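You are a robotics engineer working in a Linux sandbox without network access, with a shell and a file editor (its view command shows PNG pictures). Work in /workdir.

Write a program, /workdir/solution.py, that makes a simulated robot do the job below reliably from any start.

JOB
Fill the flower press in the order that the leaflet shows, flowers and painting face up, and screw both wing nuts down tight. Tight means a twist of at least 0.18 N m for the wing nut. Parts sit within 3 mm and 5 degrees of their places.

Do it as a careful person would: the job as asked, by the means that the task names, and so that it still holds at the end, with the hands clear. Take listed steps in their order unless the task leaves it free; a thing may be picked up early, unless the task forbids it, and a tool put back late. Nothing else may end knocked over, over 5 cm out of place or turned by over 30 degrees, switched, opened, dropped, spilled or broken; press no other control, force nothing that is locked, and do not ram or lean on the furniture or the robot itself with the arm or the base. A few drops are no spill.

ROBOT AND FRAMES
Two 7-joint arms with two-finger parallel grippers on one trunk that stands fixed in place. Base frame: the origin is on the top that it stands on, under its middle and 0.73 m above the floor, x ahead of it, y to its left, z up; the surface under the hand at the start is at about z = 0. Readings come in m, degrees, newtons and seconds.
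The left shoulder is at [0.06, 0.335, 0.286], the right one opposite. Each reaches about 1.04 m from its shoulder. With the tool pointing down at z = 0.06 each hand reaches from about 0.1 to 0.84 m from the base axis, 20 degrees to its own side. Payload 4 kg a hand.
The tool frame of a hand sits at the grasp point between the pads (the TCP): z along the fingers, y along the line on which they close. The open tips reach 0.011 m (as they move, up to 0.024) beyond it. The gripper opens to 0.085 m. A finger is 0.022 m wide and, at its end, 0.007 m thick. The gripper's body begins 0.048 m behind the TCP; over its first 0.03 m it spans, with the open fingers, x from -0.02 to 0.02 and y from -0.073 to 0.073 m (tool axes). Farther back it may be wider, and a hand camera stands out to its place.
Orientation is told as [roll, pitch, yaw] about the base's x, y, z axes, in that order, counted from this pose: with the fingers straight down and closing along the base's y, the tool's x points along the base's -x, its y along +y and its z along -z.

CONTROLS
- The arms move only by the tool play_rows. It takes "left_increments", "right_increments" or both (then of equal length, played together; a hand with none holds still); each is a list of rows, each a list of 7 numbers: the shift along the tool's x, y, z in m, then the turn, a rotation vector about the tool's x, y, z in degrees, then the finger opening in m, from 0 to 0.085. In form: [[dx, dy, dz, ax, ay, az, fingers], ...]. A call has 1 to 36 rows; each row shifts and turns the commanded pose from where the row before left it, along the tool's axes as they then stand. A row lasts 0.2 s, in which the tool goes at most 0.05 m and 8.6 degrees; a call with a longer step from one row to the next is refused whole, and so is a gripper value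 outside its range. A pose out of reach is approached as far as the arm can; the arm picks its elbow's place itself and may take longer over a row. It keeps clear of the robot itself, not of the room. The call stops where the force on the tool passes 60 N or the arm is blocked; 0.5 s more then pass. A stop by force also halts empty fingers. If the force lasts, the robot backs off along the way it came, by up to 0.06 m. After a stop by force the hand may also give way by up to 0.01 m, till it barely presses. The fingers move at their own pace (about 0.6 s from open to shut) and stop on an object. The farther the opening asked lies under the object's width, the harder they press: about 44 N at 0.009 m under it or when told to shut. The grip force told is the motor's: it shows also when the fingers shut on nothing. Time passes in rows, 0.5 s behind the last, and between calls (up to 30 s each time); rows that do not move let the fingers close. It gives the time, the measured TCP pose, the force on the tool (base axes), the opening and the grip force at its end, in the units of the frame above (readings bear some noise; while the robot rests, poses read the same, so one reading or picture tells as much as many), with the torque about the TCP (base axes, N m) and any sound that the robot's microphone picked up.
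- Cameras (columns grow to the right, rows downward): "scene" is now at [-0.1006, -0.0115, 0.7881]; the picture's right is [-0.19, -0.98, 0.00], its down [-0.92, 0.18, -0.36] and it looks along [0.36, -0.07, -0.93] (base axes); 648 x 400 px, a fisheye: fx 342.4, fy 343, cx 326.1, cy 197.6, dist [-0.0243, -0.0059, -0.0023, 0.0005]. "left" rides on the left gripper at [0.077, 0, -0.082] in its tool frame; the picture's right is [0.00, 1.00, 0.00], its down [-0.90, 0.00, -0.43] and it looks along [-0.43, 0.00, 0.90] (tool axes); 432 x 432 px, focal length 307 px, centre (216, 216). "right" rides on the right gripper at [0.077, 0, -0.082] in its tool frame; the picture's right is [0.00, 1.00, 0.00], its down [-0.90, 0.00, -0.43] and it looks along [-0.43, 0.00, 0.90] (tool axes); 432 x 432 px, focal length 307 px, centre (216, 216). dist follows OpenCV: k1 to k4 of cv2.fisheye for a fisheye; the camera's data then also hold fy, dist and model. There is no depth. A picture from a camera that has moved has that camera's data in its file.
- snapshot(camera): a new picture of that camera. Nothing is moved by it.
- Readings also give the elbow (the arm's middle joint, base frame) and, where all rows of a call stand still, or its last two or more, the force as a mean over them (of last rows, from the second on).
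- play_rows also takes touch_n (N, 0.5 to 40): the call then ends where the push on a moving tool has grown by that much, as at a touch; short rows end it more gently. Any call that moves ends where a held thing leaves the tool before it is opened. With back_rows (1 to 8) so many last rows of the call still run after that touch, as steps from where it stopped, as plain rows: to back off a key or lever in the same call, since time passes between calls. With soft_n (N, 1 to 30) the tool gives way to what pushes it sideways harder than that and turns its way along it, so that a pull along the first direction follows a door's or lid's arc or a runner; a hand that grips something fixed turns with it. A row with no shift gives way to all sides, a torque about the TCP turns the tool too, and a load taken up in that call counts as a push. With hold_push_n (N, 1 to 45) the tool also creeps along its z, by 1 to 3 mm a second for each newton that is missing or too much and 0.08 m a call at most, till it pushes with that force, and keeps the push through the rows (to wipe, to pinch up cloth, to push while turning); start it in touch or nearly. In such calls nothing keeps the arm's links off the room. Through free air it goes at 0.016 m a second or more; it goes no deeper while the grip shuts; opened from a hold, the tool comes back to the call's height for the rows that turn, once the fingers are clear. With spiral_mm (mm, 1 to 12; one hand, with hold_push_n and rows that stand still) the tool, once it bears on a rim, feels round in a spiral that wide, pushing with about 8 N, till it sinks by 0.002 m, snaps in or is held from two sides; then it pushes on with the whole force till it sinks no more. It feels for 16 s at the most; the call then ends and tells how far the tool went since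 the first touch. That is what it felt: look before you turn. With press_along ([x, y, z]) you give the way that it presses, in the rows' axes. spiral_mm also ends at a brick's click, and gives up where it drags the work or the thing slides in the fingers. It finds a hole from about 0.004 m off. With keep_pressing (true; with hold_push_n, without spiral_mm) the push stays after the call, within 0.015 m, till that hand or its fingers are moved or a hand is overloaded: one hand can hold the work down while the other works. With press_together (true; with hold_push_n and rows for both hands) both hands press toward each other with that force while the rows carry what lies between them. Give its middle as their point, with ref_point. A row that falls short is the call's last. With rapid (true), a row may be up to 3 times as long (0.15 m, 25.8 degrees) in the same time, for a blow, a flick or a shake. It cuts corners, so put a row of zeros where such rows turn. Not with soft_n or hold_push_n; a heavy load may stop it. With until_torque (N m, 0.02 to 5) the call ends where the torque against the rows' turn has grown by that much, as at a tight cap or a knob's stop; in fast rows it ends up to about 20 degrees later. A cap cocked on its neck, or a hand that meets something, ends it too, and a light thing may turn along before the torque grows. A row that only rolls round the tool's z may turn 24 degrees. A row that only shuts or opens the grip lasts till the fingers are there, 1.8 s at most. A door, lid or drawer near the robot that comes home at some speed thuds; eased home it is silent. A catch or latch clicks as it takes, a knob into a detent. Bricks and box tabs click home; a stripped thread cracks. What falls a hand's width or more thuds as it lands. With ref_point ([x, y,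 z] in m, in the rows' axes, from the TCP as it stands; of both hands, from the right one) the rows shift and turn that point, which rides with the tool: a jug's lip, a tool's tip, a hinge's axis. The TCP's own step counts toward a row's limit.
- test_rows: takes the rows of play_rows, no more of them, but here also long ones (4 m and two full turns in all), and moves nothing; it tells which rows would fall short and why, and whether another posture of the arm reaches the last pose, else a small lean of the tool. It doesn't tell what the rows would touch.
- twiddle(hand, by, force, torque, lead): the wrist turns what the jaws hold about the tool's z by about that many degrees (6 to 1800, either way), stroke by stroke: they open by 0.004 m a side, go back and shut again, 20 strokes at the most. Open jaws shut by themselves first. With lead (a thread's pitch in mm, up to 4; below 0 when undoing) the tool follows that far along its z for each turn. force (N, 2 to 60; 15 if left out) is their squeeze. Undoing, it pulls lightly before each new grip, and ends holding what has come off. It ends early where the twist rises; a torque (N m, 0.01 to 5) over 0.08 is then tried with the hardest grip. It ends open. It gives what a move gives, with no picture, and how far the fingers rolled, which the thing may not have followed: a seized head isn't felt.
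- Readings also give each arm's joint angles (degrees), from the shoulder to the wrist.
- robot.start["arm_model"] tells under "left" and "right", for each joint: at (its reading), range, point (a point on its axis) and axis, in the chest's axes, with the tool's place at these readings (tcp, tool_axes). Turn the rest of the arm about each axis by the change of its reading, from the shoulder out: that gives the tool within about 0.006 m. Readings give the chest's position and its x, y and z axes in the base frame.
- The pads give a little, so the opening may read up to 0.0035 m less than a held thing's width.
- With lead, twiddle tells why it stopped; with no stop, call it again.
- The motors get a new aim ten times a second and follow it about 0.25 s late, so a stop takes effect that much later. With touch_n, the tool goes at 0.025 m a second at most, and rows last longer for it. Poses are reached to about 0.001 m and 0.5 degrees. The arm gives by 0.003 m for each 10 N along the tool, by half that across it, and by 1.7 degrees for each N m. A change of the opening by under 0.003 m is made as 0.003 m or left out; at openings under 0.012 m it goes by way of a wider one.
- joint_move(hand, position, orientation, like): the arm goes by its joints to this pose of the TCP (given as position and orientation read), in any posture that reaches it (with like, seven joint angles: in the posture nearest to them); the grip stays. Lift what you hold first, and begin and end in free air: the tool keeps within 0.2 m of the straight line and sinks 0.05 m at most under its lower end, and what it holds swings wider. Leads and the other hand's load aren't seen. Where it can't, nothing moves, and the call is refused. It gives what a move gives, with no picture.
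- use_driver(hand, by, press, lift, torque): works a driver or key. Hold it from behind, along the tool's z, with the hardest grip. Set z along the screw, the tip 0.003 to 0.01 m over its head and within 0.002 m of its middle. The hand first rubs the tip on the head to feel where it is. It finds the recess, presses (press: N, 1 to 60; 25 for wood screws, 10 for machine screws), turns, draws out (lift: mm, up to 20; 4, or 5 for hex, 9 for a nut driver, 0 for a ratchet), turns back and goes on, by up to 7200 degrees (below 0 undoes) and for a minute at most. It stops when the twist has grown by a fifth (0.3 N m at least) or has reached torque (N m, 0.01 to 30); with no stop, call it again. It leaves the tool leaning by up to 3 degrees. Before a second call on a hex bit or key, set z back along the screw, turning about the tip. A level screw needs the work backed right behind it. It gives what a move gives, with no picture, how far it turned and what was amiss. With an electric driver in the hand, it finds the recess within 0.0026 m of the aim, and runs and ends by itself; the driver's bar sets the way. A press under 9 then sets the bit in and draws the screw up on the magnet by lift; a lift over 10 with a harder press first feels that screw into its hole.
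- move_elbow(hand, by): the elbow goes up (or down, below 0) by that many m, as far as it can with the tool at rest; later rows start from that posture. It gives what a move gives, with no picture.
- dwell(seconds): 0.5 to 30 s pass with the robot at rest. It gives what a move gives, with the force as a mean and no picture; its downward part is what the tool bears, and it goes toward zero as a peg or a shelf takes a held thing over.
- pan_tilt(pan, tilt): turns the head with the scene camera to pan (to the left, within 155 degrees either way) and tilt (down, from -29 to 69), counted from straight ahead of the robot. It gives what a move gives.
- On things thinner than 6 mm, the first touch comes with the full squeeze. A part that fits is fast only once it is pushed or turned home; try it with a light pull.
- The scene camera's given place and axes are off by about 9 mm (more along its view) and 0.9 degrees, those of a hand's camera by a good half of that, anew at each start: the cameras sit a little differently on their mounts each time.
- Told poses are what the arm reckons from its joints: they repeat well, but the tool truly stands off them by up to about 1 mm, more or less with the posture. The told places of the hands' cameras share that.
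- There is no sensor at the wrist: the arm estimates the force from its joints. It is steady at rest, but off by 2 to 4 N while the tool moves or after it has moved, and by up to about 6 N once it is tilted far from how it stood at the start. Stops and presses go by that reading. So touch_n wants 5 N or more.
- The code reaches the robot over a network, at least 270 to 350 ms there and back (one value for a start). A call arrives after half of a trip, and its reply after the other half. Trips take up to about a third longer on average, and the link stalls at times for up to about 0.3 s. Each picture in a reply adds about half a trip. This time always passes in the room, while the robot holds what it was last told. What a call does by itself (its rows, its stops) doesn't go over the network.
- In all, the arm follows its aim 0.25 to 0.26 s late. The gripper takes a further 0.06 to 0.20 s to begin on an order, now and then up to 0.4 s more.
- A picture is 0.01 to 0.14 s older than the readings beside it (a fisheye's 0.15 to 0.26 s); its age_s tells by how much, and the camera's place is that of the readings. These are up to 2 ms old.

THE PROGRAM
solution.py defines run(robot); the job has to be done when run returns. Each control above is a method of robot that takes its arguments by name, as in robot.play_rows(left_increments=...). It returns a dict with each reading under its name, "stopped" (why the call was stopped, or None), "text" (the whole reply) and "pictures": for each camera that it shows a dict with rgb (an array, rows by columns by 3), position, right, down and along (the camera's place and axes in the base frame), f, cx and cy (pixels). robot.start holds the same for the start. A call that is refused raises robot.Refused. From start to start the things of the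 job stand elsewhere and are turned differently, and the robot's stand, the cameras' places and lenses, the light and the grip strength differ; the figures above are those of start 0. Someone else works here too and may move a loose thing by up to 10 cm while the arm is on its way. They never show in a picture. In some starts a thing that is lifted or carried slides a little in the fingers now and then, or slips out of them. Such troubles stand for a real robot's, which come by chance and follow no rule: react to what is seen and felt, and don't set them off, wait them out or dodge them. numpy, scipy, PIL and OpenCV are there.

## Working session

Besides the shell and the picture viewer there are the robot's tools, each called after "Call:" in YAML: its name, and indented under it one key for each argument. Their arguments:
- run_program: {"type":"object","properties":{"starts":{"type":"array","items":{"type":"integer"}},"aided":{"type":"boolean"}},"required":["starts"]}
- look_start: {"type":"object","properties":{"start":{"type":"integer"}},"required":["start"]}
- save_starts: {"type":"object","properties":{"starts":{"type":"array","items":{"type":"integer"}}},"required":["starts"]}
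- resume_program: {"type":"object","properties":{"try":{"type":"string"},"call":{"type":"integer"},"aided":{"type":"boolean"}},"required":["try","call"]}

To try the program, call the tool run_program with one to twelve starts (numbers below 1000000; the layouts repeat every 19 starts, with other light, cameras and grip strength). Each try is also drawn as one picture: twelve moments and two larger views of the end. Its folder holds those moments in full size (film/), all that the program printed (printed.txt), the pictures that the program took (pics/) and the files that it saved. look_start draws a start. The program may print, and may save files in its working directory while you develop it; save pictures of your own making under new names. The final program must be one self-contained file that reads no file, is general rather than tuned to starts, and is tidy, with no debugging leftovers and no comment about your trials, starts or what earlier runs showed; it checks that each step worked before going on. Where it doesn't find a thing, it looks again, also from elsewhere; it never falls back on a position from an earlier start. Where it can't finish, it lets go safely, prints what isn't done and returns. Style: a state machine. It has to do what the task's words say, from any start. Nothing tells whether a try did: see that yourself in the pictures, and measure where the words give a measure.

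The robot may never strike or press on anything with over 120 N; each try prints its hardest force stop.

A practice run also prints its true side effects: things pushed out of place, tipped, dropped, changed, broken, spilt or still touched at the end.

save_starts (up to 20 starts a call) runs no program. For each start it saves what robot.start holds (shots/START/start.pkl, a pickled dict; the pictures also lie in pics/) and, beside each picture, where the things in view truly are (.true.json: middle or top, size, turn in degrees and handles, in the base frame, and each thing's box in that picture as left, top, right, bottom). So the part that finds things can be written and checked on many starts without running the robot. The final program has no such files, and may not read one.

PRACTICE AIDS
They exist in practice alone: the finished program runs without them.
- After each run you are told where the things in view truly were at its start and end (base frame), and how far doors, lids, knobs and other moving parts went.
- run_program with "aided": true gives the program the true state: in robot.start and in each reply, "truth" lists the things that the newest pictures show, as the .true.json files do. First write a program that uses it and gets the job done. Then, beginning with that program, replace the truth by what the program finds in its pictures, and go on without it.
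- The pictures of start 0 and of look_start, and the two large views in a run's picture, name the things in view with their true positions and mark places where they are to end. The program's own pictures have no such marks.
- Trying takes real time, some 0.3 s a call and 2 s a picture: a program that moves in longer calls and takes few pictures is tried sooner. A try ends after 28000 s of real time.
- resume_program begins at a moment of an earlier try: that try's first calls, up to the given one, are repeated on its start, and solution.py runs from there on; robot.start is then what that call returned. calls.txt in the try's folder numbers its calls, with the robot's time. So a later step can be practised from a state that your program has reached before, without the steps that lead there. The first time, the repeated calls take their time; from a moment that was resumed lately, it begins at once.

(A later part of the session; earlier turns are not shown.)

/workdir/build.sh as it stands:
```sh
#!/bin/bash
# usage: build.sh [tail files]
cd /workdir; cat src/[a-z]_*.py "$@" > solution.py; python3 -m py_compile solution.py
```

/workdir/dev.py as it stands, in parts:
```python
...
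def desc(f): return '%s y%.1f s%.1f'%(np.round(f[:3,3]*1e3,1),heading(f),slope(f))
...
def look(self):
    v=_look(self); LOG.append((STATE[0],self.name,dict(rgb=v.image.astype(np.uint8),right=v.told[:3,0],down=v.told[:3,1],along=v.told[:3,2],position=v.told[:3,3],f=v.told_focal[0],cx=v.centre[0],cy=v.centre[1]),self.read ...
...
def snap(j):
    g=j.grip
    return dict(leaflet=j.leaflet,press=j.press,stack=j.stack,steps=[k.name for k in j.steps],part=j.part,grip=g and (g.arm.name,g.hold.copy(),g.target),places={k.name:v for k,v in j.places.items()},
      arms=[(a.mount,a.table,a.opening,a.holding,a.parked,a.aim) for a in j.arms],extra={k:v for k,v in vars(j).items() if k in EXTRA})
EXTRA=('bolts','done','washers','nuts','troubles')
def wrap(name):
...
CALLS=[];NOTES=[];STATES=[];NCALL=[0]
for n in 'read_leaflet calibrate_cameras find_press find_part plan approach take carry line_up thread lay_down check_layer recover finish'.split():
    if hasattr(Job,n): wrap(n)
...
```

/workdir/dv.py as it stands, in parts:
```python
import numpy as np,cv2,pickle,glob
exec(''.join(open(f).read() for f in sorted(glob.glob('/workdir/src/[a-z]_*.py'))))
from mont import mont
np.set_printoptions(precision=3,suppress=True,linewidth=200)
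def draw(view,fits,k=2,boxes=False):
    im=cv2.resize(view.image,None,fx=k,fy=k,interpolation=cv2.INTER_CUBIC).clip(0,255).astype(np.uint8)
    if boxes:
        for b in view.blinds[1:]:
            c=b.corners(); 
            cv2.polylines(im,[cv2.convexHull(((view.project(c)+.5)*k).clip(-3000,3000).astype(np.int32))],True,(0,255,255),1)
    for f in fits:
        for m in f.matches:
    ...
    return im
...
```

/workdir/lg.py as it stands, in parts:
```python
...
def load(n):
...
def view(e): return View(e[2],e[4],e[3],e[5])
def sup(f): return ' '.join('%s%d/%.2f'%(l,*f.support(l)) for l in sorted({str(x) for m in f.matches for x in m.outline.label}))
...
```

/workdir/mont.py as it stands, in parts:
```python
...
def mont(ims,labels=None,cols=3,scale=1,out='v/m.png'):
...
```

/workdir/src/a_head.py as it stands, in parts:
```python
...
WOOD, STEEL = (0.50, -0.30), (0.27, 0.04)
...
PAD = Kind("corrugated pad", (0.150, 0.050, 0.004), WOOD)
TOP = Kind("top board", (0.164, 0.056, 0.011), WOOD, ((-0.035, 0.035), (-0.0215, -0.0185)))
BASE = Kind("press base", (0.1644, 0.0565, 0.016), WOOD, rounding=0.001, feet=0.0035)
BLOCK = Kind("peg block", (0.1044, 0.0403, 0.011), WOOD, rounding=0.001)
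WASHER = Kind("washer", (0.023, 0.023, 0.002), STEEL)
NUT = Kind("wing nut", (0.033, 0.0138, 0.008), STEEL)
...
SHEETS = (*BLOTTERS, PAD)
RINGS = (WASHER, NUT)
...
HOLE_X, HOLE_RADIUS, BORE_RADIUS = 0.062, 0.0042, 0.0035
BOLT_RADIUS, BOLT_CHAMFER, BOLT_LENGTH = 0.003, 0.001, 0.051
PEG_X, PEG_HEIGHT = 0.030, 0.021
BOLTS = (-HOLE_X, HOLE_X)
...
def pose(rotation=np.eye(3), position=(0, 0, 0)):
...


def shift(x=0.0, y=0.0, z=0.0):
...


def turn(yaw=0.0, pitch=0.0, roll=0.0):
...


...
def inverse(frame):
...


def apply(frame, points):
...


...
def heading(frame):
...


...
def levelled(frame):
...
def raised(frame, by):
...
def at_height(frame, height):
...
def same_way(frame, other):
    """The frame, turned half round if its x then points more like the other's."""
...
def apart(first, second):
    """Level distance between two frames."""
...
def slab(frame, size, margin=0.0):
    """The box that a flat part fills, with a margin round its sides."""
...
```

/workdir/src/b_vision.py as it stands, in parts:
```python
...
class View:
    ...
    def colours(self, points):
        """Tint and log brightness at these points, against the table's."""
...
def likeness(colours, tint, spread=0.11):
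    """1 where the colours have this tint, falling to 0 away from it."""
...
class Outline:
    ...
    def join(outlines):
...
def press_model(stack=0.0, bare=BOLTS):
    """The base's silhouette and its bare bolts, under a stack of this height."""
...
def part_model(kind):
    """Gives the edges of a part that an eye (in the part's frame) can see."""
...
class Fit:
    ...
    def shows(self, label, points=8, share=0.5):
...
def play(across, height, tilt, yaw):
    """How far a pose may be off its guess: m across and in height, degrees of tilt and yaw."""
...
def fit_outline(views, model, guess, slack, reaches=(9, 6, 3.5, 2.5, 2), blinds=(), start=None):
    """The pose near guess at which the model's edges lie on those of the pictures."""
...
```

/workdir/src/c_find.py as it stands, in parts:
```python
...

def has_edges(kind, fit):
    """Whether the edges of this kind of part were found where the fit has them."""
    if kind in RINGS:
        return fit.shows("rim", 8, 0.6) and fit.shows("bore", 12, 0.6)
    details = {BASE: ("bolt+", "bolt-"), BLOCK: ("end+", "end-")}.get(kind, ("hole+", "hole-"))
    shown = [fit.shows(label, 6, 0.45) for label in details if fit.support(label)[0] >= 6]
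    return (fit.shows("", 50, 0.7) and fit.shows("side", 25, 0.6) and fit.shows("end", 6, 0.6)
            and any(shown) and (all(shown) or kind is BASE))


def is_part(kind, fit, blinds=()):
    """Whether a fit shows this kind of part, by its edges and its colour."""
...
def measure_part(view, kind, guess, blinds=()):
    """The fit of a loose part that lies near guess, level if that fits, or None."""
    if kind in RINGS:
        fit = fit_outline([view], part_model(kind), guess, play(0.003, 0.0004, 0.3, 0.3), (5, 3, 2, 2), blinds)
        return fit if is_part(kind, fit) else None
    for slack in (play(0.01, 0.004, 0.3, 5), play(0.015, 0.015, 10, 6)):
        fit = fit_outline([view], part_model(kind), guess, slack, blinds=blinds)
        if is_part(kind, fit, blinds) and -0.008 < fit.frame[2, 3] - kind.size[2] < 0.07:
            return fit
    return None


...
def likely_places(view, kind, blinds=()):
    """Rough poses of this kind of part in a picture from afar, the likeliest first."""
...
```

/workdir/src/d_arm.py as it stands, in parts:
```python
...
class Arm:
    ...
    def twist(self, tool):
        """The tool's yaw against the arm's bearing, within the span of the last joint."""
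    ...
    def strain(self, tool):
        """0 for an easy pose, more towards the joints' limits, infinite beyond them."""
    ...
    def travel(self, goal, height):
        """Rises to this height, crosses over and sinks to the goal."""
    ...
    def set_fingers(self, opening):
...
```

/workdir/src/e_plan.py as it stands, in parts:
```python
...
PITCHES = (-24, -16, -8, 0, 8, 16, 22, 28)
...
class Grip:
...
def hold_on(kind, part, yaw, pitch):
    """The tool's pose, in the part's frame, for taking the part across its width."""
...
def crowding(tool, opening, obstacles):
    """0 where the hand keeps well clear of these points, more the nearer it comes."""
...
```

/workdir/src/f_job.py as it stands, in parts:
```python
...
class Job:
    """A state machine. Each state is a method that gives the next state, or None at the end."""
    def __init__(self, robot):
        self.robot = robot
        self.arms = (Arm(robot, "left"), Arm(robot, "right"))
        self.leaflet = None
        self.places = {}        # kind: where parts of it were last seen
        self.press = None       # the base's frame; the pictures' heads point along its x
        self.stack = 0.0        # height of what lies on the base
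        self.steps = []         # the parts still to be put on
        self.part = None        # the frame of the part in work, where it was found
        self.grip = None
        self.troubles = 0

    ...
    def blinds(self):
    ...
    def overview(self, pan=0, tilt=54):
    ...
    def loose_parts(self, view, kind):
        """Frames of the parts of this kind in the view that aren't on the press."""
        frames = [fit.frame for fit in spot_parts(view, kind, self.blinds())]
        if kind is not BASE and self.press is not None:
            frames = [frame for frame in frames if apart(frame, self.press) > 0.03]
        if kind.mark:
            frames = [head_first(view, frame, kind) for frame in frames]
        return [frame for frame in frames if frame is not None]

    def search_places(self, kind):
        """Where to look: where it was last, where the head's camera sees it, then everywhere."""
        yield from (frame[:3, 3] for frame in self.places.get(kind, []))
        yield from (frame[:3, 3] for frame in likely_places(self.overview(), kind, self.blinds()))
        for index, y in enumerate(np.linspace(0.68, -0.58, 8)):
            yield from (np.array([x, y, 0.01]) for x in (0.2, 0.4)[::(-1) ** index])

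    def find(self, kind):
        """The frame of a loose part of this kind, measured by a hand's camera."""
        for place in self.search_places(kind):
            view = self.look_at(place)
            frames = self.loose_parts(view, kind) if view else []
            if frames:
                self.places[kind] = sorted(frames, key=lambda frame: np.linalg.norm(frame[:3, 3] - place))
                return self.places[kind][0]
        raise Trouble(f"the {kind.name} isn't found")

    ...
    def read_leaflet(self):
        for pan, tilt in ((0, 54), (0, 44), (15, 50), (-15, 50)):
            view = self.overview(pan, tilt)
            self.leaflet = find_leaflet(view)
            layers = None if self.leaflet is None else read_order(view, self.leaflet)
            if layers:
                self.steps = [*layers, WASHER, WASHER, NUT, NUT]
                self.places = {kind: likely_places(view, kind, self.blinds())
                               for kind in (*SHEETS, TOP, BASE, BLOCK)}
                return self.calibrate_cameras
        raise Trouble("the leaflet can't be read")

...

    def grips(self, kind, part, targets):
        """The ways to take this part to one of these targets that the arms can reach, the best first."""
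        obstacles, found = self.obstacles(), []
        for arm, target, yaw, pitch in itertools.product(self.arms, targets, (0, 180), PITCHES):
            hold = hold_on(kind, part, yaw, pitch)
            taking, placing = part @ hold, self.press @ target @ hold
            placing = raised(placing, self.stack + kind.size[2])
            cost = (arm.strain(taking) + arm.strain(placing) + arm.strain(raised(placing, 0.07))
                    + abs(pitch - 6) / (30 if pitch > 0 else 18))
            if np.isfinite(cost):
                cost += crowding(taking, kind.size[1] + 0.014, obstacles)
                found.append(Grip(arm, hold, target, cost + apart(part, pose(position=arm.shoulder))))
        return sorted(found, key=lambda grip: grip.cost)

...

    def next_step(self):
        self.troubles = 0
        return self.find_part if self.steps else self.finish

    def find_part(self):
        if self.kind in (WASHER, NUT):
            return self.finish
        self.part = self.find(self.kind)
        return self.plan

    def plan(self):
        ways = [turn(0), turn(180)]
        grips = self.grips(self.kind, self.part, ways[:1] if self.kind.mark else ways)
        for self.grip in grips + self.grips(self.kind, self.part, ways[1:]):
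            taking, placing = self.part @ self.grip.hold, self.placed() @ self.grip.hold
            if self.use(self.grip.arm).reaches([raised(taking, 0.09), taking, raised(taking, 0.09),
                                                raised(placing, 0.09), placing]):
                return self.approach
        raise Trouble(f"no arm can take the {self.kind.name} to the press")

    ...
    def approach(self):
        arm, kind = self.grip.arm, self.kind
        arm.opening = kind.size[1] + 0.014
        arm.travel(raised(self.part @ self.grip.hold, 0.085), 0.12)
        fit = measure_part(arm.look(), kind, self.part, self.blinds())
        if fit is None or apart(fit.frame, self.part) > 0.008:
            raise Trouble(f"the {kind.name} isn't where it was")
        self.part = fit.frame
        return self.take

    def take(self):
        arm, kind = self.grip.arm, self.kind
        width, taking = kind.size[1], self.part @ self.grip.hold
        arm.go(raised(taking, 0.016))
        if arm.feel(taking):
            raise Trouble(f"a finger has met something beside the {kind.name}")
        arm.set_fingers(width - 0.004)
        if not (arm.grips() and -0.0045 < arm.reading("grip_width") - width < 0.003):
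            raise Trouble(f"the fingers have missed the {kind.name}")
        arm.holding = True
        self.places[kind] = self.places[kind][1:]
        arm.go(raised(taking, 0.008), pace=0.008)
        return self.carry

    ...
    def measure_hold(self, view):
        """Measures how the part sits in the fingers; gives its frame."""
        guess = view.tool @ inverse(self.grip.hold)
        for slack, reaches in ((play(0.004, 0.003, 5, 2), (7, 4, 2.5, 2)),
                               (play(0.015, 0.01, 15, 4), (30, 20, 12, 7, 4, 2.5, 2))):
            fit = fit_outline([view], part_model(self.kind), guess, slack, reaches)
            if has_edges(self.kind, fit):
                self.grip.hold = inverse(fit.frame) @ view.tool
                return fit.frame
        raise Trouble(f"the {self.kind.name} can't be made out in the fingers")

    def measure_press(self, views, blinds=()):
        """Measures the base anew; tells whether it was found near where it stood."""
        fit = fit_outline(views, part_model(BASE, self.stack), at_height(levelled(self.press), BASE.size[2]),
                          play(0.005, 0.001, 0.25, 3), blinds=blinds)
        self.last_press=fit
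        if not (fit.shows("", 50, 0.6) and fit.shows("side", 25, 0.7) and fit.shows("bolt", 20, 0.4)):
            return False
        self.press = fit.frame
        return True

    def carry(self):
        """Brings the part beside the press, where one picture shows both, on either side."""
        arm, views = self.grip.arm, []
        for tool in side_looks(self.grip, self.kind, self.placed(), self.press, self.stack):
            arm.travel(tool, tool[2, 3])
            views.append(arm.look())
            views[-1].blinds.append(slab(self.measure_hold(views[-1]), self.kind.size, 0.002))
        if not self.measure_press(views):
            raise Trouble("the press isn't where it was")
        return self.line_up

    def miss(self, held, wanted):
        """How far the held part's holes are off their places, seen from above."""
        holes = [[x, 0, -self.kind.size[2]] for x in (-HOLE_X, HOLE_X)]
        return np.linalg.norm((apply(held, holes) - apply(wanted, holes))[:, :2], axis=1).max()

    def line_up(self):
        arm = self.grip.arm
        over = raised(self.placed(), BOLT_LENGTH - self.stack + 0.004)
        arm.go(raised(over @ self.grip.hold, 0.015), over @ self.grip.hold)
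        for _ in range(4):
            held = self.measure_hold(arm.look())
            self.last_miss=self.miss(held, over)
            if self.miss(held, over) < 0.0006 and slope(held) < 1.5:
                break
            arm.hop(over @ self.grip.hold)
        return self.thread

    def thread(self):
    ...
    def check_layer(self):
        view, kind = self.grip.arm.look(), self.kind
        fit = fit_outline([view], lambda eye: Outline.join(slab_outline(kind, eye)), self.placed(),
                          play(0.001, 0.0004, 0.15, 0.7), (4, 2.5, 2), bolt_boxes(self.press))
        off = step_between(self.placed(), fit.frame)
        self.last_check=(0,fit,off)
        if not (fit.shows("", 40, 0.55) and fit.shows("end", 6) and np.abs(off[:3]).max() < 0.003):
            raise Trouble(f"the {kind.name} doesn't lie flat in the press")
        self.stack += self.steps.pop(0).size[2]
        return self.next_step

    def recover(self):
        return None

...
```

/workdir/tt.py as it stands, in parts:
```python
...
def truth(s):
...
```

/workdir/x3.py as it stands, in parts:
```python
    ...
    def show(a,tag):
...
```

```bash
cd /workdir; python3 - <<'E'
def sub(f,a,b,n=1):
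    s=open(f).read(); assert s.count(a)>=1,(f,a); open(f,'w').write(s.replace(a,b,n))
C='src/c_find.py'
sub(C,'''def has_edges(kind, fit):''','''def along_wings(view, frame):
    """A nut's frame with x along its wings, and how clearly they show."""
    yaws = np.arange(-90, 90, 3)
    crest = np.array([[side * r, aside, z] for aside in (0, -0.0035, 0.0035)
                      for r, z in WING_CREST for side in (-1, 1)])
    steel = likeness(view.colours(np.array([apply(frame @ turn(yaw), crest) for yaw in yaws])), STEEL, 0.17)
    on, left, right = (part.mean(1) for part in np.split(steel, 3, axis=1))
    score = sum(weight * np.roll(on - (left + right) / 4, by) for by, weight in enumerate((1, 2, 3, 2, 1), -2)) / 9
    return frame @ turn(yaws[score.argmax()]), score.max()


def has_edges(kind, fit):''')
sub(C,'''        return fit if is_part(kind, fit) else None
''','''        if not is_part(kind, fit):
            return None
        if kind is NUT:
            fit.frame, clearness = along_wings(view, fit.frame)
            return fit if clearness > 0.3 else None
        return fit
''')
J='src/f_job.py'
sub(J,"        self.steps = []  ","        self.bare = {WASHER: list(BOLTS), NUT: list(BOLTS)}     # the bolts that still lack one\n        self.steps = []  ")
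sub(J,'''        if kind is not BASE and self.press is not None:
            frames = [frame for frame in frames if apart(frame, self.press) > 0.03]
''','''        if kind is not BASE and self.press is not None:
            frames = [frame for frame in frames if apart(frame, self.press) > 0.03]
''')
sub(J,'''        yield from (frame[:3, 3] for frame in self.places.get(kind, []))
        yield from (frame[:3, 3] for frame in likely_places(self.overview(), kind, self.blinds()))
''','''        landmark = BLOCK if kind in RINGS else kind
        yield from (frame[:3, 3] for frame in self.places.get(kind, []))
        yield from (frame[:3, 3] for frame in likely_places(self.overview(), landmark, self.blinds()))
''')
sub(J,'''                               for kind in (*SHEETS, TOP, BASE, BLOCK)}
''','''                               for kind in (*SHEETS, TOP, BASE, BLOCK)}
                self.places[WASHER], self.places[NUT] = self.places[BLOCK][:2], self.places[BLOCK][:2]
''')
sub(J,'''                self.places[kind] = sorted(frames, key=lambda frame: np.linalg.norm(frame[:3, 3] - place))
                return self.places[kind][0]
''','''                frames.sort(key=lambda frame: np.linalg.norm(frame[:3, 3] - place))
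                unseen = [old for old in self.places.get(kind, []) if kind in RINGS
                          and all(apart(old, frame) > 0.06 for frame in frames)]
                self.places[kind] = frames + unseen
                return frames[0]
''')
s=open(J).read()
i=s.index('    def grips(self'); j=s.index('    def next_step')
s=s[:i]+'''    def placing_cost(self, arm, kind, tool, obstacles):
        cost = arm.strain(tool) + arm.strain(raised(tool, 0.07))
        if kind is NUT and np.isfinite(cost):
            if not 0 < arm.twist(tool) - 180 * arm.side < 290:
                return np.inf
            cost += arm.strain(tool @ turn(180)) + max(crowding(tool @ turn(yaw), 0.04, obstacles)
                                                       for yaw in range(0, 181, 45))
        return cost

    def grips(self, kind, part, targets):
        """The ways to take this part to one of these targets that the arms can reach, the best first."""
        obstacles, found = self.obstacles(), []
        yaws = range(0, 360, 30 if kind is WASHER else 180)
        for arm, yaw, pitch in itertools.product(self.arms, yaws, (0,) if kind is NUT else PITCHES):
            hold = hold_on(kind, part, yaw, pitch)
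            cost = arm.strain(part @ hold) + abs(pitch - 6) / (30 if pitch > 0 else 18)
            if np.isfinite(cost):
                cost += crowding(part @ hold, kind.size[1] + 0.014, obstacles) + apart(part, pose(position=arm.shoulder))
                for target in targets:
                    placing = self.placed(kind, target) @ hold
                    found.append(Grip(arm, hold, target, cost + apart(part, placing) + self.placing_cost(
                        arm, kind, placing, obstacles[:-12])))
        return sorted((grip for grip in found if np.isfinite(grip.cost)), key=lambda grip: grip.cost)

    def placed(self, kind=None, target=None):
        """The frame that a part, by default the one in work, is to have on the press."""
        kind, target = kind or self.kind, self.grip.target if target is None else target
        under = self.stack + (WASHER.size[2] if kind is NUT else 0)
        return raised(levelled(self.press) @ target, under + kind.size[2])

'''+s[j:]
open(J,'w').write(s)
sub(J,'''        if self.kind in (WASHER, NUT):
            return self.finish
''','')
sub(J,'''        ways = [turn(0), turn(180)]
        grips = self.grips(self.kind, self.part, ways[:1] if self.kind.mark else ways)
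        for self.grip in grips + self.grips(self.kind, self.part, ways[1:]):
''','''        if self.kind in RINGS:
            targets = [shift(x) @ turn(yaw) for x in self.bare[self.kind] for yaw in range(0, 360, 30)]
        else:
            targets = [turn(0)] if self.kind.mark else [turn(0), turn(180)]
        grips = self.grips(self.kind, self.part, targets)[:12]
        for self.grip in grips + (self.grips(self.kind, self.part, [turn(180)]) if self.kind.mark else []):
''')
sub(J,"        arm.travel(raised(self.part @ self.grip.hold, 0.085), 0.12)","        arm.travel(raised(self.part @ self.grip.hold, 0.045 if kind in RINGS else 0.085), 0.12)")
sub(J,"        self.part = fit.frame\n        return self.take","        self.part = same_way(fit.frame, self.part)\n        return self.take")
sub(J,"        arm.set_fingers(width - 0.004)\n","        arm.set_fingers(0 if kind is NUT else width - 0.004)\n")
sub(J,'''        for slack, reaches in ((play(0.004, 0.003, 5, 2), (7, 4, 2.5, 2)),
                               (play(0.015, 0.01, 15, 4), (30, 20, 12, 7, 4, 2.5, 2))):
''','''        attempts = ((play(0.004, 0.003, 5, 2), (7, 4, 2.5, 2)), (play(0.015, 0.01, 15, 4), (30, 20, 12, 7, 4, 2.5, 2)))
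        if self.kind in RINGS:
            attempts = ((play(0.002, 0.0003, 1, 0.3), (5, 3, 2, 2)), (play(0.005, 0.002, 10, 0.3), (14, 9, 5, 3, 2)))
        for slack, reaches in attempts:
''')
sub(J,"fit = fit_outline(views, part_model(BASE, self.stack), at","fit = fit_outline(views, press_model(self.stack, self.bare[NUT]), at")
sub(J,'''fit.shows("", 50, 0.6) and fit.shows("side", 25, 0.7) and fit.shows("bolt", 20, 0.4)''','''fit.shows("", 50, 0.6) and fit.shows("side", 25, 0.7) and fit.shows("bolt", 15, 0.4)''')
sub(J,"self.placed(), self.press, self.stack):","self.placed(), self.press,\n                               press_model(self.stack, self.bare[NUT])):")
sub(J,"        holes = [[x, 0, -self.kind.size[2]] for x in (-HOLE_X, HOLE_X)]","        holes = [[x, 0, -self.kind.size[2]] for x in ((0,) if self.kind in RINGS else BOLTS)]")
sub(J,"        over = raised(self.placed(), BOLT_LENGTH - self.stack + 0.004)","        over = at_height(self.placed(), self.press[2, 3] + BOLT_LENGTH + 0.004 + self.kind.size[2])")
sub(J,"        return self.thread\n","        return self.start_nut if self.kind is NUT else self.thread\n")
sub(J,'''        view, kind = self.grip.arm.look(), self.kind
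''','''        view, kind = self.grip.arm.look(), self.kind
        if kind is WASHER:
            self.bare[WASHER].remove(self.grip.target[0, 3])
            self.steps.pop(0)
            return self.next_step
''')
sub(J,'''    def recover(self):''','''    def start_nut(self):
        return None

    def recover(self):''')
sub('dev.py',"EXTRA=('bolts','done','washers','nuts','troubles')","EXTRA=('bare','troubles')")
sub('dev.py',"extra={k:v for k,v in vars(j).items() if k in EXTRA})","extra={k:(v if k!='bare' else {q.name:list(w) for q,w in v.items()}) for k,v in vars(j).items() if k in EXTRA})")
sub('dev.py',"check_layer recover","check_layer start_nut recover")
E
./build.sh dev.py; cat > t18.py <<'E'
from dv import *
from tt import truth
import time
class R: 
    start=pickle.load(open('shots/0/start.pkl','rb'))
for s in range(19):
    T=truth(s); j=Job(R); 
    lf=[t for t in T if t['name']=='leaflet']
    j.leaflet=shift(.53)@turn(0,-60.5); j.stack=.039
    fr=lambda n:[shift(*t['centre'][:2],t['foot_top_z'][1])@turn(t['yaw']) for t in T if t['name']==n]
    if not fr('flower press base'): print(s,'no base'); continue
    j.press=at_height(fr('flower press base')[0],.016)
    o=[];t=time.time()
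    for k,n in ((WASHER,'steel washer'),(NUT,'wing nut')):
        for f in fr(n):
            f=at_height(f,PEG_HEIGHT+k.size[2]); o.append('| %s(%.2f,%.2f)'%(n[0],*f[:2,3]))
            for x in BOLTS:
                g=j.grips(k,f,[shift(x)@turn(y) for y in range(0,360,30)])
                o.append('%s%d:%.1f'%(g[0].arm.name[0],round(np.degrees(np.arcsin(g[0].hold[2,0]))),g[0].cost) if g else '--')
    print(s,np.round(j.press[:2,3],2),'%.0f'%heading(j.press),' '.join(o),'%.1f'%(time.time()-t))
E
python3 t18.py
```

```text
0 [ 0.29 -0.05] 75 | s(0.38,0.10) l8:0.7 l8:0.6 | s(0.36,-0.33) r8:0.6 r8:0.7 | w(0.36,0.15) l0:1.0 l0:0.8 | w(0.40,-0.38) r0:1.0 r0:1.1 1.2
1 [0.21 0.28] -157 | s(0.45,0.40) l16:0.9 l28:1.8 | s(0.44,-0.03) r8:0.9 r8:1.0 | w(0.45,0.46) -- -- | w(0.42,-0.09) r0:4.8 r0:1.2 1.0
2 [0.31 0.17] -27 | s(0.43,0.43) l8:0.7 l8:0.7 | s(0.48,0.07) l8:0.8 l8:0.7 | w(0.42,0.49) l0:2.6 l0:1.1 | w(0.47,0.02) r0:1.1 l0:1.0 0.8
3 [0.2 0.2] 128 | s(0.42,0.37) l8:0.7 l28:1.4 | s(0.42,-0.03) r8:0.8 r8:0.9 | w(0.41,0.43) l0:1.1 -- | w(0.44,-0.08) r0:1.1 r0:1.2 0.8
4 [0.24 0.15] 109 | s(0.44,0.41) l8:0.8 l16:1.0 | s(0.49,0.01) l8:0.8 r8:0.9 | w(0.41,0.46) l0:1.1 -- | w(0.50,-0.05) r0:2.5 r0:2.6 0.7
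5 [0.2  0.06] 161 | s(0.47,0.11) l8:0.8 l8:0.9 | s(0.46,-0.14) r8:0.8 r8:0.9 | w(0.48,0.17) l0:1.0 l0:1.1 | w(0.46,-0.20) r0:1.1 r0:1.2 1.1
6 [ 0.23 -0.22] -15 | s(0.47,0.01) l8:1.0 l8:0.9 | s(0.46,-0.30) r22:1.2 r8:0.7 | w(0.47,0.07) l0:1.2 l0:1.2 | w(0.47,-0.36) -- r0:2.0 0.9
7 [0.24 0.06] -108 | s(0.45,-0.12) r8:0.8 r8:0.8 | w(0.44,0.22) l0:0.9 l0:1.0 | w(0.45,-0.18) r0:1.1 r0:1.0 0.6
8 [ 0.28 -0.01] 10 | s(0.43,0.17) l8:0.8 l8:0.7 | s(0.48,-0.26) r8:0.8 r8:0.8 | w(0.42,0.22) l0:1.0 l0:0.9 | w(0.46,-0.32) r0:1.1 r0:1.1 1.1
9 [ 0.34 -0.17] 91 | s(0.41,-0.04) r8:0.7 r8:0.6 | s(0.41,-0.44) r8:0.6 r8:0.8 | w(0.43,0.02) r0:1.1 l0:1.0 | w(0.42,-0.50) r0:1.0 r0:1.1 1.0
10 [0.18 0.18] 152 | s(0.41,0.46) l8:0.8 l28:1.5 | s(0.39,0.02) l8:0.7 r8:0.9 | w(0.41,0.52) l0:2.0 -- | w(0.37,-0.04) r0:1.0 r0:1.1 0.9
11 [ 0.31 -0.  ] -15 | s(0.48,0.20) l8:0.8 l8:0.8 | s(0.44,-0.23) r8:0.8 r8:0.7 | w(0.49,0.26) l0:1.1 l0:1.1 | w(0.41,-0.29) r0:1.0 r0:1.0 1.1
12 [ 0.24 -0.02] 17 | s(0.37,0.15) l8:0.7 l8:0.6 | s(0.45,-0.29) r8:0.8 r8:0.8 | w(0.39,0.21) l0:1.0 l0:0.9 | w(0.48,-0.35) r0:1.2 r0:1.1 1.1
13 [ 0.4  -0.02] 155 | s(0.46,0.11) l8:0.7 l8:0.7 | s(0.41,-0.15) r8:0.6 r8:0.6 | w(0.45,0.17) l0:1.0 l0:1.0 | w(0.41,-0.20) r0:0.9 r0:0.9 1.3
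14 [ 0.18 -0.18] 170 | s(0.49,0.02) l8:0.9 l8:1.0 | s(0.45,-0.25) r8:0.7 l8:1.3 | w(0.52,0.07) l0:4.2 l0:4.3 | w(0.45,-0.31) -- -- 1.1
15 [0.23 0.02] 139 | s(0.38,0.16) l8:0.6 l8:0.7 | s(0.44,-0.22) r8:0.7 r8:0.8 | w(0.38,0.22) l0:0.9 l0:0.9 1.1
16 [0.21 0.24] -157 | s(0.40,0.41) l8:0.7 l28:1.4 | s(0.47,0.01) r8:0.9 r8:1.0 | w(0.44,0.45) -- -- | w(0.45,-0.05) r0:1.6 r0:1.2 0.7
17 [0.3  0.05] -76 | s(0.45,0.25) l8:0.7 l8:0.7 | s(0.45,-0.14) r8:0.8 r8:0.7 | w(0.45,0.31) l0:1.0 l0:1.1 | w(0.45,-0.20) r0:1.1 r0:1.0 0.9
18 [0.26 0.3 ] -131 | s(0.43,0.44) l8:0.6 l16:1.0 | s(0.34,-0.00) l8:0.9 r8:0.8 | w(0.41,0.49) l0:2.0 -- | w(0.32,-0.06) l0:2.4 r0:1.0 0.7
```

Call:
run_program:
  starts: [8,1]

```text
start 8: the program ran to its end; ended at 179 s after 83 calls; force stops 0; side effects: press pad3 is still touched; picture: runs/011_start8/film.png
truly, at the start (base frame, m): flower press base middle [0.279, -0.013, 0.034], turned 10.0 degrees; daisy blotter middle [0.27, 0.2, 0.018], turned 5.0 degrees; corrugated pad middle [0.32, -0.254, 0.018], turned -3.0 degrees; fern blotter middle [0.256, 0.359, 0.018], turned 5.0 degrees; corrugated pad middle [0.316, -0.334, 0.018], turned -3.0 degrees; pansy blotter middle [0.277, 0.12, 0.018], turned 5.0 degrees; corrugated pad middle [0.311, -0.414, 0.018], turned -3.0 degrees; poppy blotter middle [0.263, 0.28, 0.018], turned 5.0 degrees; corrugated pad middle [0.306, -0.494, 0.018], turned -3.0 degrees; painted top board middle [0.435, -0.064, 0.006], turned 97.0 degrees; steel washer middle [0.435, 0.166, 0.022], turned 109.0 degrees; steel washer middle [0.481, -0.262, 0.022], turned 72.0 degrees; wing nut middle [0.416, 0.223, 0.03], turned 109.0 degrees; wing nut middle [0.463, -0.319, 0.03], turned 72.0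 degrees; peg block middle [0.426, 0.194, 0.013], turned -71.0 degrees; peg block middle [0.472, -0.291, 0.013], turned -108.0 degrees
truly, at the end (base frame, m): flower press base middle [0.279, -0.013, 0.034], turned 10.0 degrees; daisy blotter middle [0.279, -0.013, 0.018], turned 10.0 degrees; corrugated pad middle [0.32, -0.254, 0.018], turned -3.0 degrees; fern blotter middle [0.256, 0.359, 0.018], turned 5.0 degrees; corrugated pad middle [0.316, -0.334, 0.018], turned -3.0 degrees; pansy blotter middle [0.277, 0.12, 0.018], turned 5.0 degrees; corrugated pad middle [0.311, -0.414, 0.018], turned -3.0 degrees; poppy blotter middle [0.263, 0.28, 0.018], turned 5.0 degrees; corrugated pad middle [0.292, 0.076, 0.133], turned -170.0 degrees; painted top board middle [0.435, -0.064, 0.006], turned 97.0 degrees; steel washer middle [0.435, 0.166, 0.022], turned 109.0 degrees; wing nut middle [0.416, 0.223, 0.03], turned 109.0 degrees; drying rest middle [0.267, 0.24, 0.008], turned -85.0 degrees; peg block middle [0.426, 0.194, 0.013], turned -71.0 degrees; leaflet middle [0.596, 0.022, 0.133], turned -88.0 degrees; teal painting smock middle [0.499, 0.783, 0.024], its own corners (two of the hem, then the upper outer ends) [[0.512, 0.879, 0.005], [0.587, 0.697, 0.003], [0.523, 0.74, 0.008], [0.444, 0.778, 0.003]], the middle of its top edge [0.564, 0.807, 0.001], 20% lying open
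carry: the press isn't where it was

start 1: the program ran to its end; ended at 198 s after 91 calls; force stops 0; side effects: press pad2 is still touched; picture: runs/011_start1/film.png
truly, at the start (base frame, m): flower press base middle [0.209, 0.277, 0.034], turned -157.0 degrees; daisy blotter middle [0.259, 0.472, 0.018], turned 15.0 degrees; corrugated pad middle [0.241, 0.071, 0.018], turned -18.0 degrees; fern blotter middle [0.219, 0.627, 0.018], turned 15.0 degrees; corrugated pad middle [0.216, -0.005, 0.018], turned -18.0 degrees; pansy blotter middle [0.279, 0.395, 0.018], turned 15.0 degrees; corrugated pad middle [0.192, -0.081, 0.018], turned -18.0 degrees; poppy blotter middle [0.239, 0.55, 0.018], turned 15.0 degrees; corrugated pad middle [0.168, -0.157, 0.018], turned -18.0 degrees; painted top board middle [0.425, 0.205, 0.006], turned 98.0 degrees; steel washer middle [0.451, 0.398, 0.022], turned 88.0 degrees; steel washer middle [0.44, -0.032, 0.022], turned 67.0 degrees; wing nut middle [0.454, 0.458, 0.03], turned 88.0 degrees; wing nut middle [0.417, -0.088, 0.03], turned 67.0 degrees; peg block middle [0.428, -0.06, 0.013], turned -113.0 degrees; drying rest middle [0.204, -0.043, 0.008], turned -108.0 degrees
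truly, at the end (base frame, m): flower press base middle [0.209, 0.277, 0.034], turned -157.0 degrees; daisy blotter middle [0.209, 0.278, 0.018], turned 23.0 degrees; corrugated pad middle [0.241, 0.071, 0.018], turned -18.0 degrees; fern blotter middle [0.219, 0.627, 0.018], turned 15.0 degrees; corrugated pad middle [0.216, -0.005, 0.018], turned -18.0 degrees; pansy blotter middle [0.279, 0.395, 0.018], turned 15.0 degrees; corrugated pad middle [0.173, 0.282, 0.117], turned 23.0 degrees; poppy blotter middle [0.239, 0.55, 0.018], turned 15.0 degrees; corrugated pad middle [0.168, -0.157, 0.018], turned -18.0 degrees; painted top board middle [0.425, 0.205, 0.006], turned 98.0 degrees; wing nut middle [0.417, -0.088, 0.03], turned 67.0 degrees; drying rest middle [0.249, 0.511, 0.008], turned -75.0 degrees; peg block middle [0.453, 0.428, 0.013], turned -92.0 degrees; drying rest middle [0.204, -0.043, 0.008], turned -108.0 degrees; peg block middle [0.428, -0.06, 0.013], turned -113.0 degrees
carry: the right arm doesn't reach its goal
```

```bash
cd /workdir; cat runs/011_start8/notes.txt; cat runs/011_start1/notes.txt; tail -60 runs/011_start1/replies.txt | cut -c1-420 | grep -v '^left\|chest\|head pan' | tail -42; python3 - <<'E'
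from lg import *
L,S=load('011_start8')
e=L[-1][6]; vs=[view(x) for x in L[-2:]]
for v,x in zip(vs,L[-2:]):
    v.blinds.append(slab(v.tool@inverse(e['grip'][1]),PAD.size,.002))
f=fit_outline(vs,press_model(e['stack']),at_height(levelled(e['press']),.016),play(.005,.001,.25,3))
print(desc(f),sup(f))
mont([draw(v,[f]) for v in vs],['',''],2,1)
E
```

```text
8 c4 read_leaflet [0:0] 
81 c31 calibrate_cameras [0:12] 
98 c38 find_press [12:14] 
102 c41 find_part [14:15] 
109 c43 plan [15:15] daisy blotter [270.9 201.3  19.1] y4.4 s0.0 left pitch 8 cost 0.5
113 c45 approach [15:16] 
120 c49 take [16:16] w 0.0500 f 17.2
126 c53 carry [16:18] [278.8 -12.4  16. ] y9.4 s0.1 hold [ 3.4  0.1 14.8] y180.0 s8.2 | bolt+146/0.86 bolt-146/0.40 end+12/0.25 end-34/0.24 side+96/0.98 side-60/0.97
136 c61 line_up [18:22] miss 0.59
138 c63 thread [22:23] moved [0.   0.07 0.04] [-0.72  0.04  0.03]
145 c66 lay_down [23:23] 
145 c67 check_layer [23:24] 0 [278.8 -12.4  16. ] y9.4 s0.1 off [-0.35 -0.27 -0.14] [-0.   -0.01  0.01] | end+12/1.00 end-15/1.00 side+48/1.00 side-48/1.00
155 c72 find_part [24:25] 
155 c73 plan [25:25] corrugated pad [ 307.7 -494.9   19.7] y176.2 s0.1 right pitch 0 cost 1.1
161 c75 approach [25:26] 
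168 c79 take [26:26] w 0.0500 f 17.9
179 c83 carry [26:28] [278.8 -12.4  16. ] y9.4 s0.1 hold [ 0.3 -0.  13. ] y180.0 s0.3 | bolt+112/0.72 bolt-138/0.33 end+12/0.83 end-34/0.41 side+11/1.00 side-48/1.00
179 c83 recover [28:28] 
22 c5 read_leaflet [0:0] 
90 c30 calibrate_cameras [0:12] 
123 c47 find_press [12:17] 
127 c50 find_part [17:18] 
127 c51 plan [18:18] daisy blotter [259.3 472.7  18.2] y14.5 s0.0 left pitch 28 cost 2.1
132 c53 approach [18:19] 
139 c57 take [19:19] w 0.0499 f 17.9
144 c61 carry [19:21] [208.6 277.7  15.7] y23.1 s0.2 hold [10.  -0.4 15.2] y-179.2 s28.2 | bolt+146/0.86 bolt-146/0.73 end+32/1.00 end-24/1.00 side+100/0.99 side-102/0.96
157 c70 line_up [21:25] miss 0.61
158 c72 thread [25:26] moved [-0.01  0.02  0.09] [-0.11 -0.05  0.03]
165 c75 lay_down [26:26] 
165 c76 check_layer [26:27] 0 [208.6 277.7  15.7] y23.1 s0.2 off [ 0.71  0.37 -0.11] [-0.   -0.03  0.19] | end+12/1.00 end-12/1.00 side+48/1.00 side-48/1.00
170 c79 find_part [27:28] 
177 c81 plan [28:28] corrugated pad [191.8 -80.4  19.2] y162.3 s0.0 right pitch 8 cost 0.7
183 c83 approach [28:29] 
190 c87 take [29:29] w 0.0499 f 18.2
198 c91 carry [29:30] [208.6 277.7  15.7] y23.1 s0.2 hold [ 2.2  0.2 14. ] y179.9 s8.3 | bolt+146/0.86 bolt-146/0.73 end+32/1.00 end-24/1.00 side+100/0.99 side-102/0.96
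198 c91 recover [30:30] 
right_position: [0.2122, 0.186, 0.1472]
right_orientation: [0.1, 8.0, -156.8]
right_force: [-0.7, 0.1, -0.3]
right_mean force: [-0.83, 0.63, -0.5]
right_moment: [0.09, -0.07, -0.14]
right_grip_width: 0.0499
right_finger_force: 18.3
right_joint angles: [-75.8, -45.8, -126.7, 85.7, -34.8, 60.5, -23.0]
right_elbow: [-0.0299, -0.0382, 0.575]
right joints allow a turn about the tool's z of: [0.0, -220.0]
#90 carry play_rows {'right_increments': 7}
time: 196.7
right_position: [0.1709, 0.2817, 0.1322]
right_orientation: [0.0, 8.0, -156.9]
right_force: [0.5, 0.7, 0.3]
right_moment: [-0.03, 0.1, -0.08]
right_grip_width: 0.0499
right_finger_force: 18.0
right_joint angles: [-80.3, -53.3, -137.8, 65.4, -29.0, 66.7, -38.8]
right_elbow: [-0.014, 0.002, 0.5341]
right hand out of reach, approached as far as the arm can: row 4 (row 4: the arm would meet the other arm; short by 0.033 m and 0.0 degrees)
right joints allow a turn about the tool's z of: [0.0, 0.0]
#91 carry play_rows {'right_increments': 4}
time: 197.7
right_position: [0.1709, 0.2814, 0.1324]
right_orientation: [0.1, 8.1, -156.9]
right_force: [0.5, 0.6, 0.3]
right_moment: [-0.02, 0.11, -0.07]
right_grip_width: 0.0499
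right_finger_force: 18.2
right_joint angles: [-80.2, -53.3, -137.8, 65.4, -28.9, 66.8, -38.8]
right_elbow: [-0.014, 0.002, 0.5341]
right hand out of reach, approached as far as the arm can: row 1 (row 1: the arm would meet the other arm; short by 0.034 m and 0.0 degrees)
right joints allow a turn about the tool's z of: [0.0, 0.0]
[280.4 -12.   15.4] yaw 9.5 slope 0.2 sup 0.58 bolt+112/0.72 bolt-138/0.33 end+13/0.85 end-34/0.29 side+11/1.00 side-49/1.00
```

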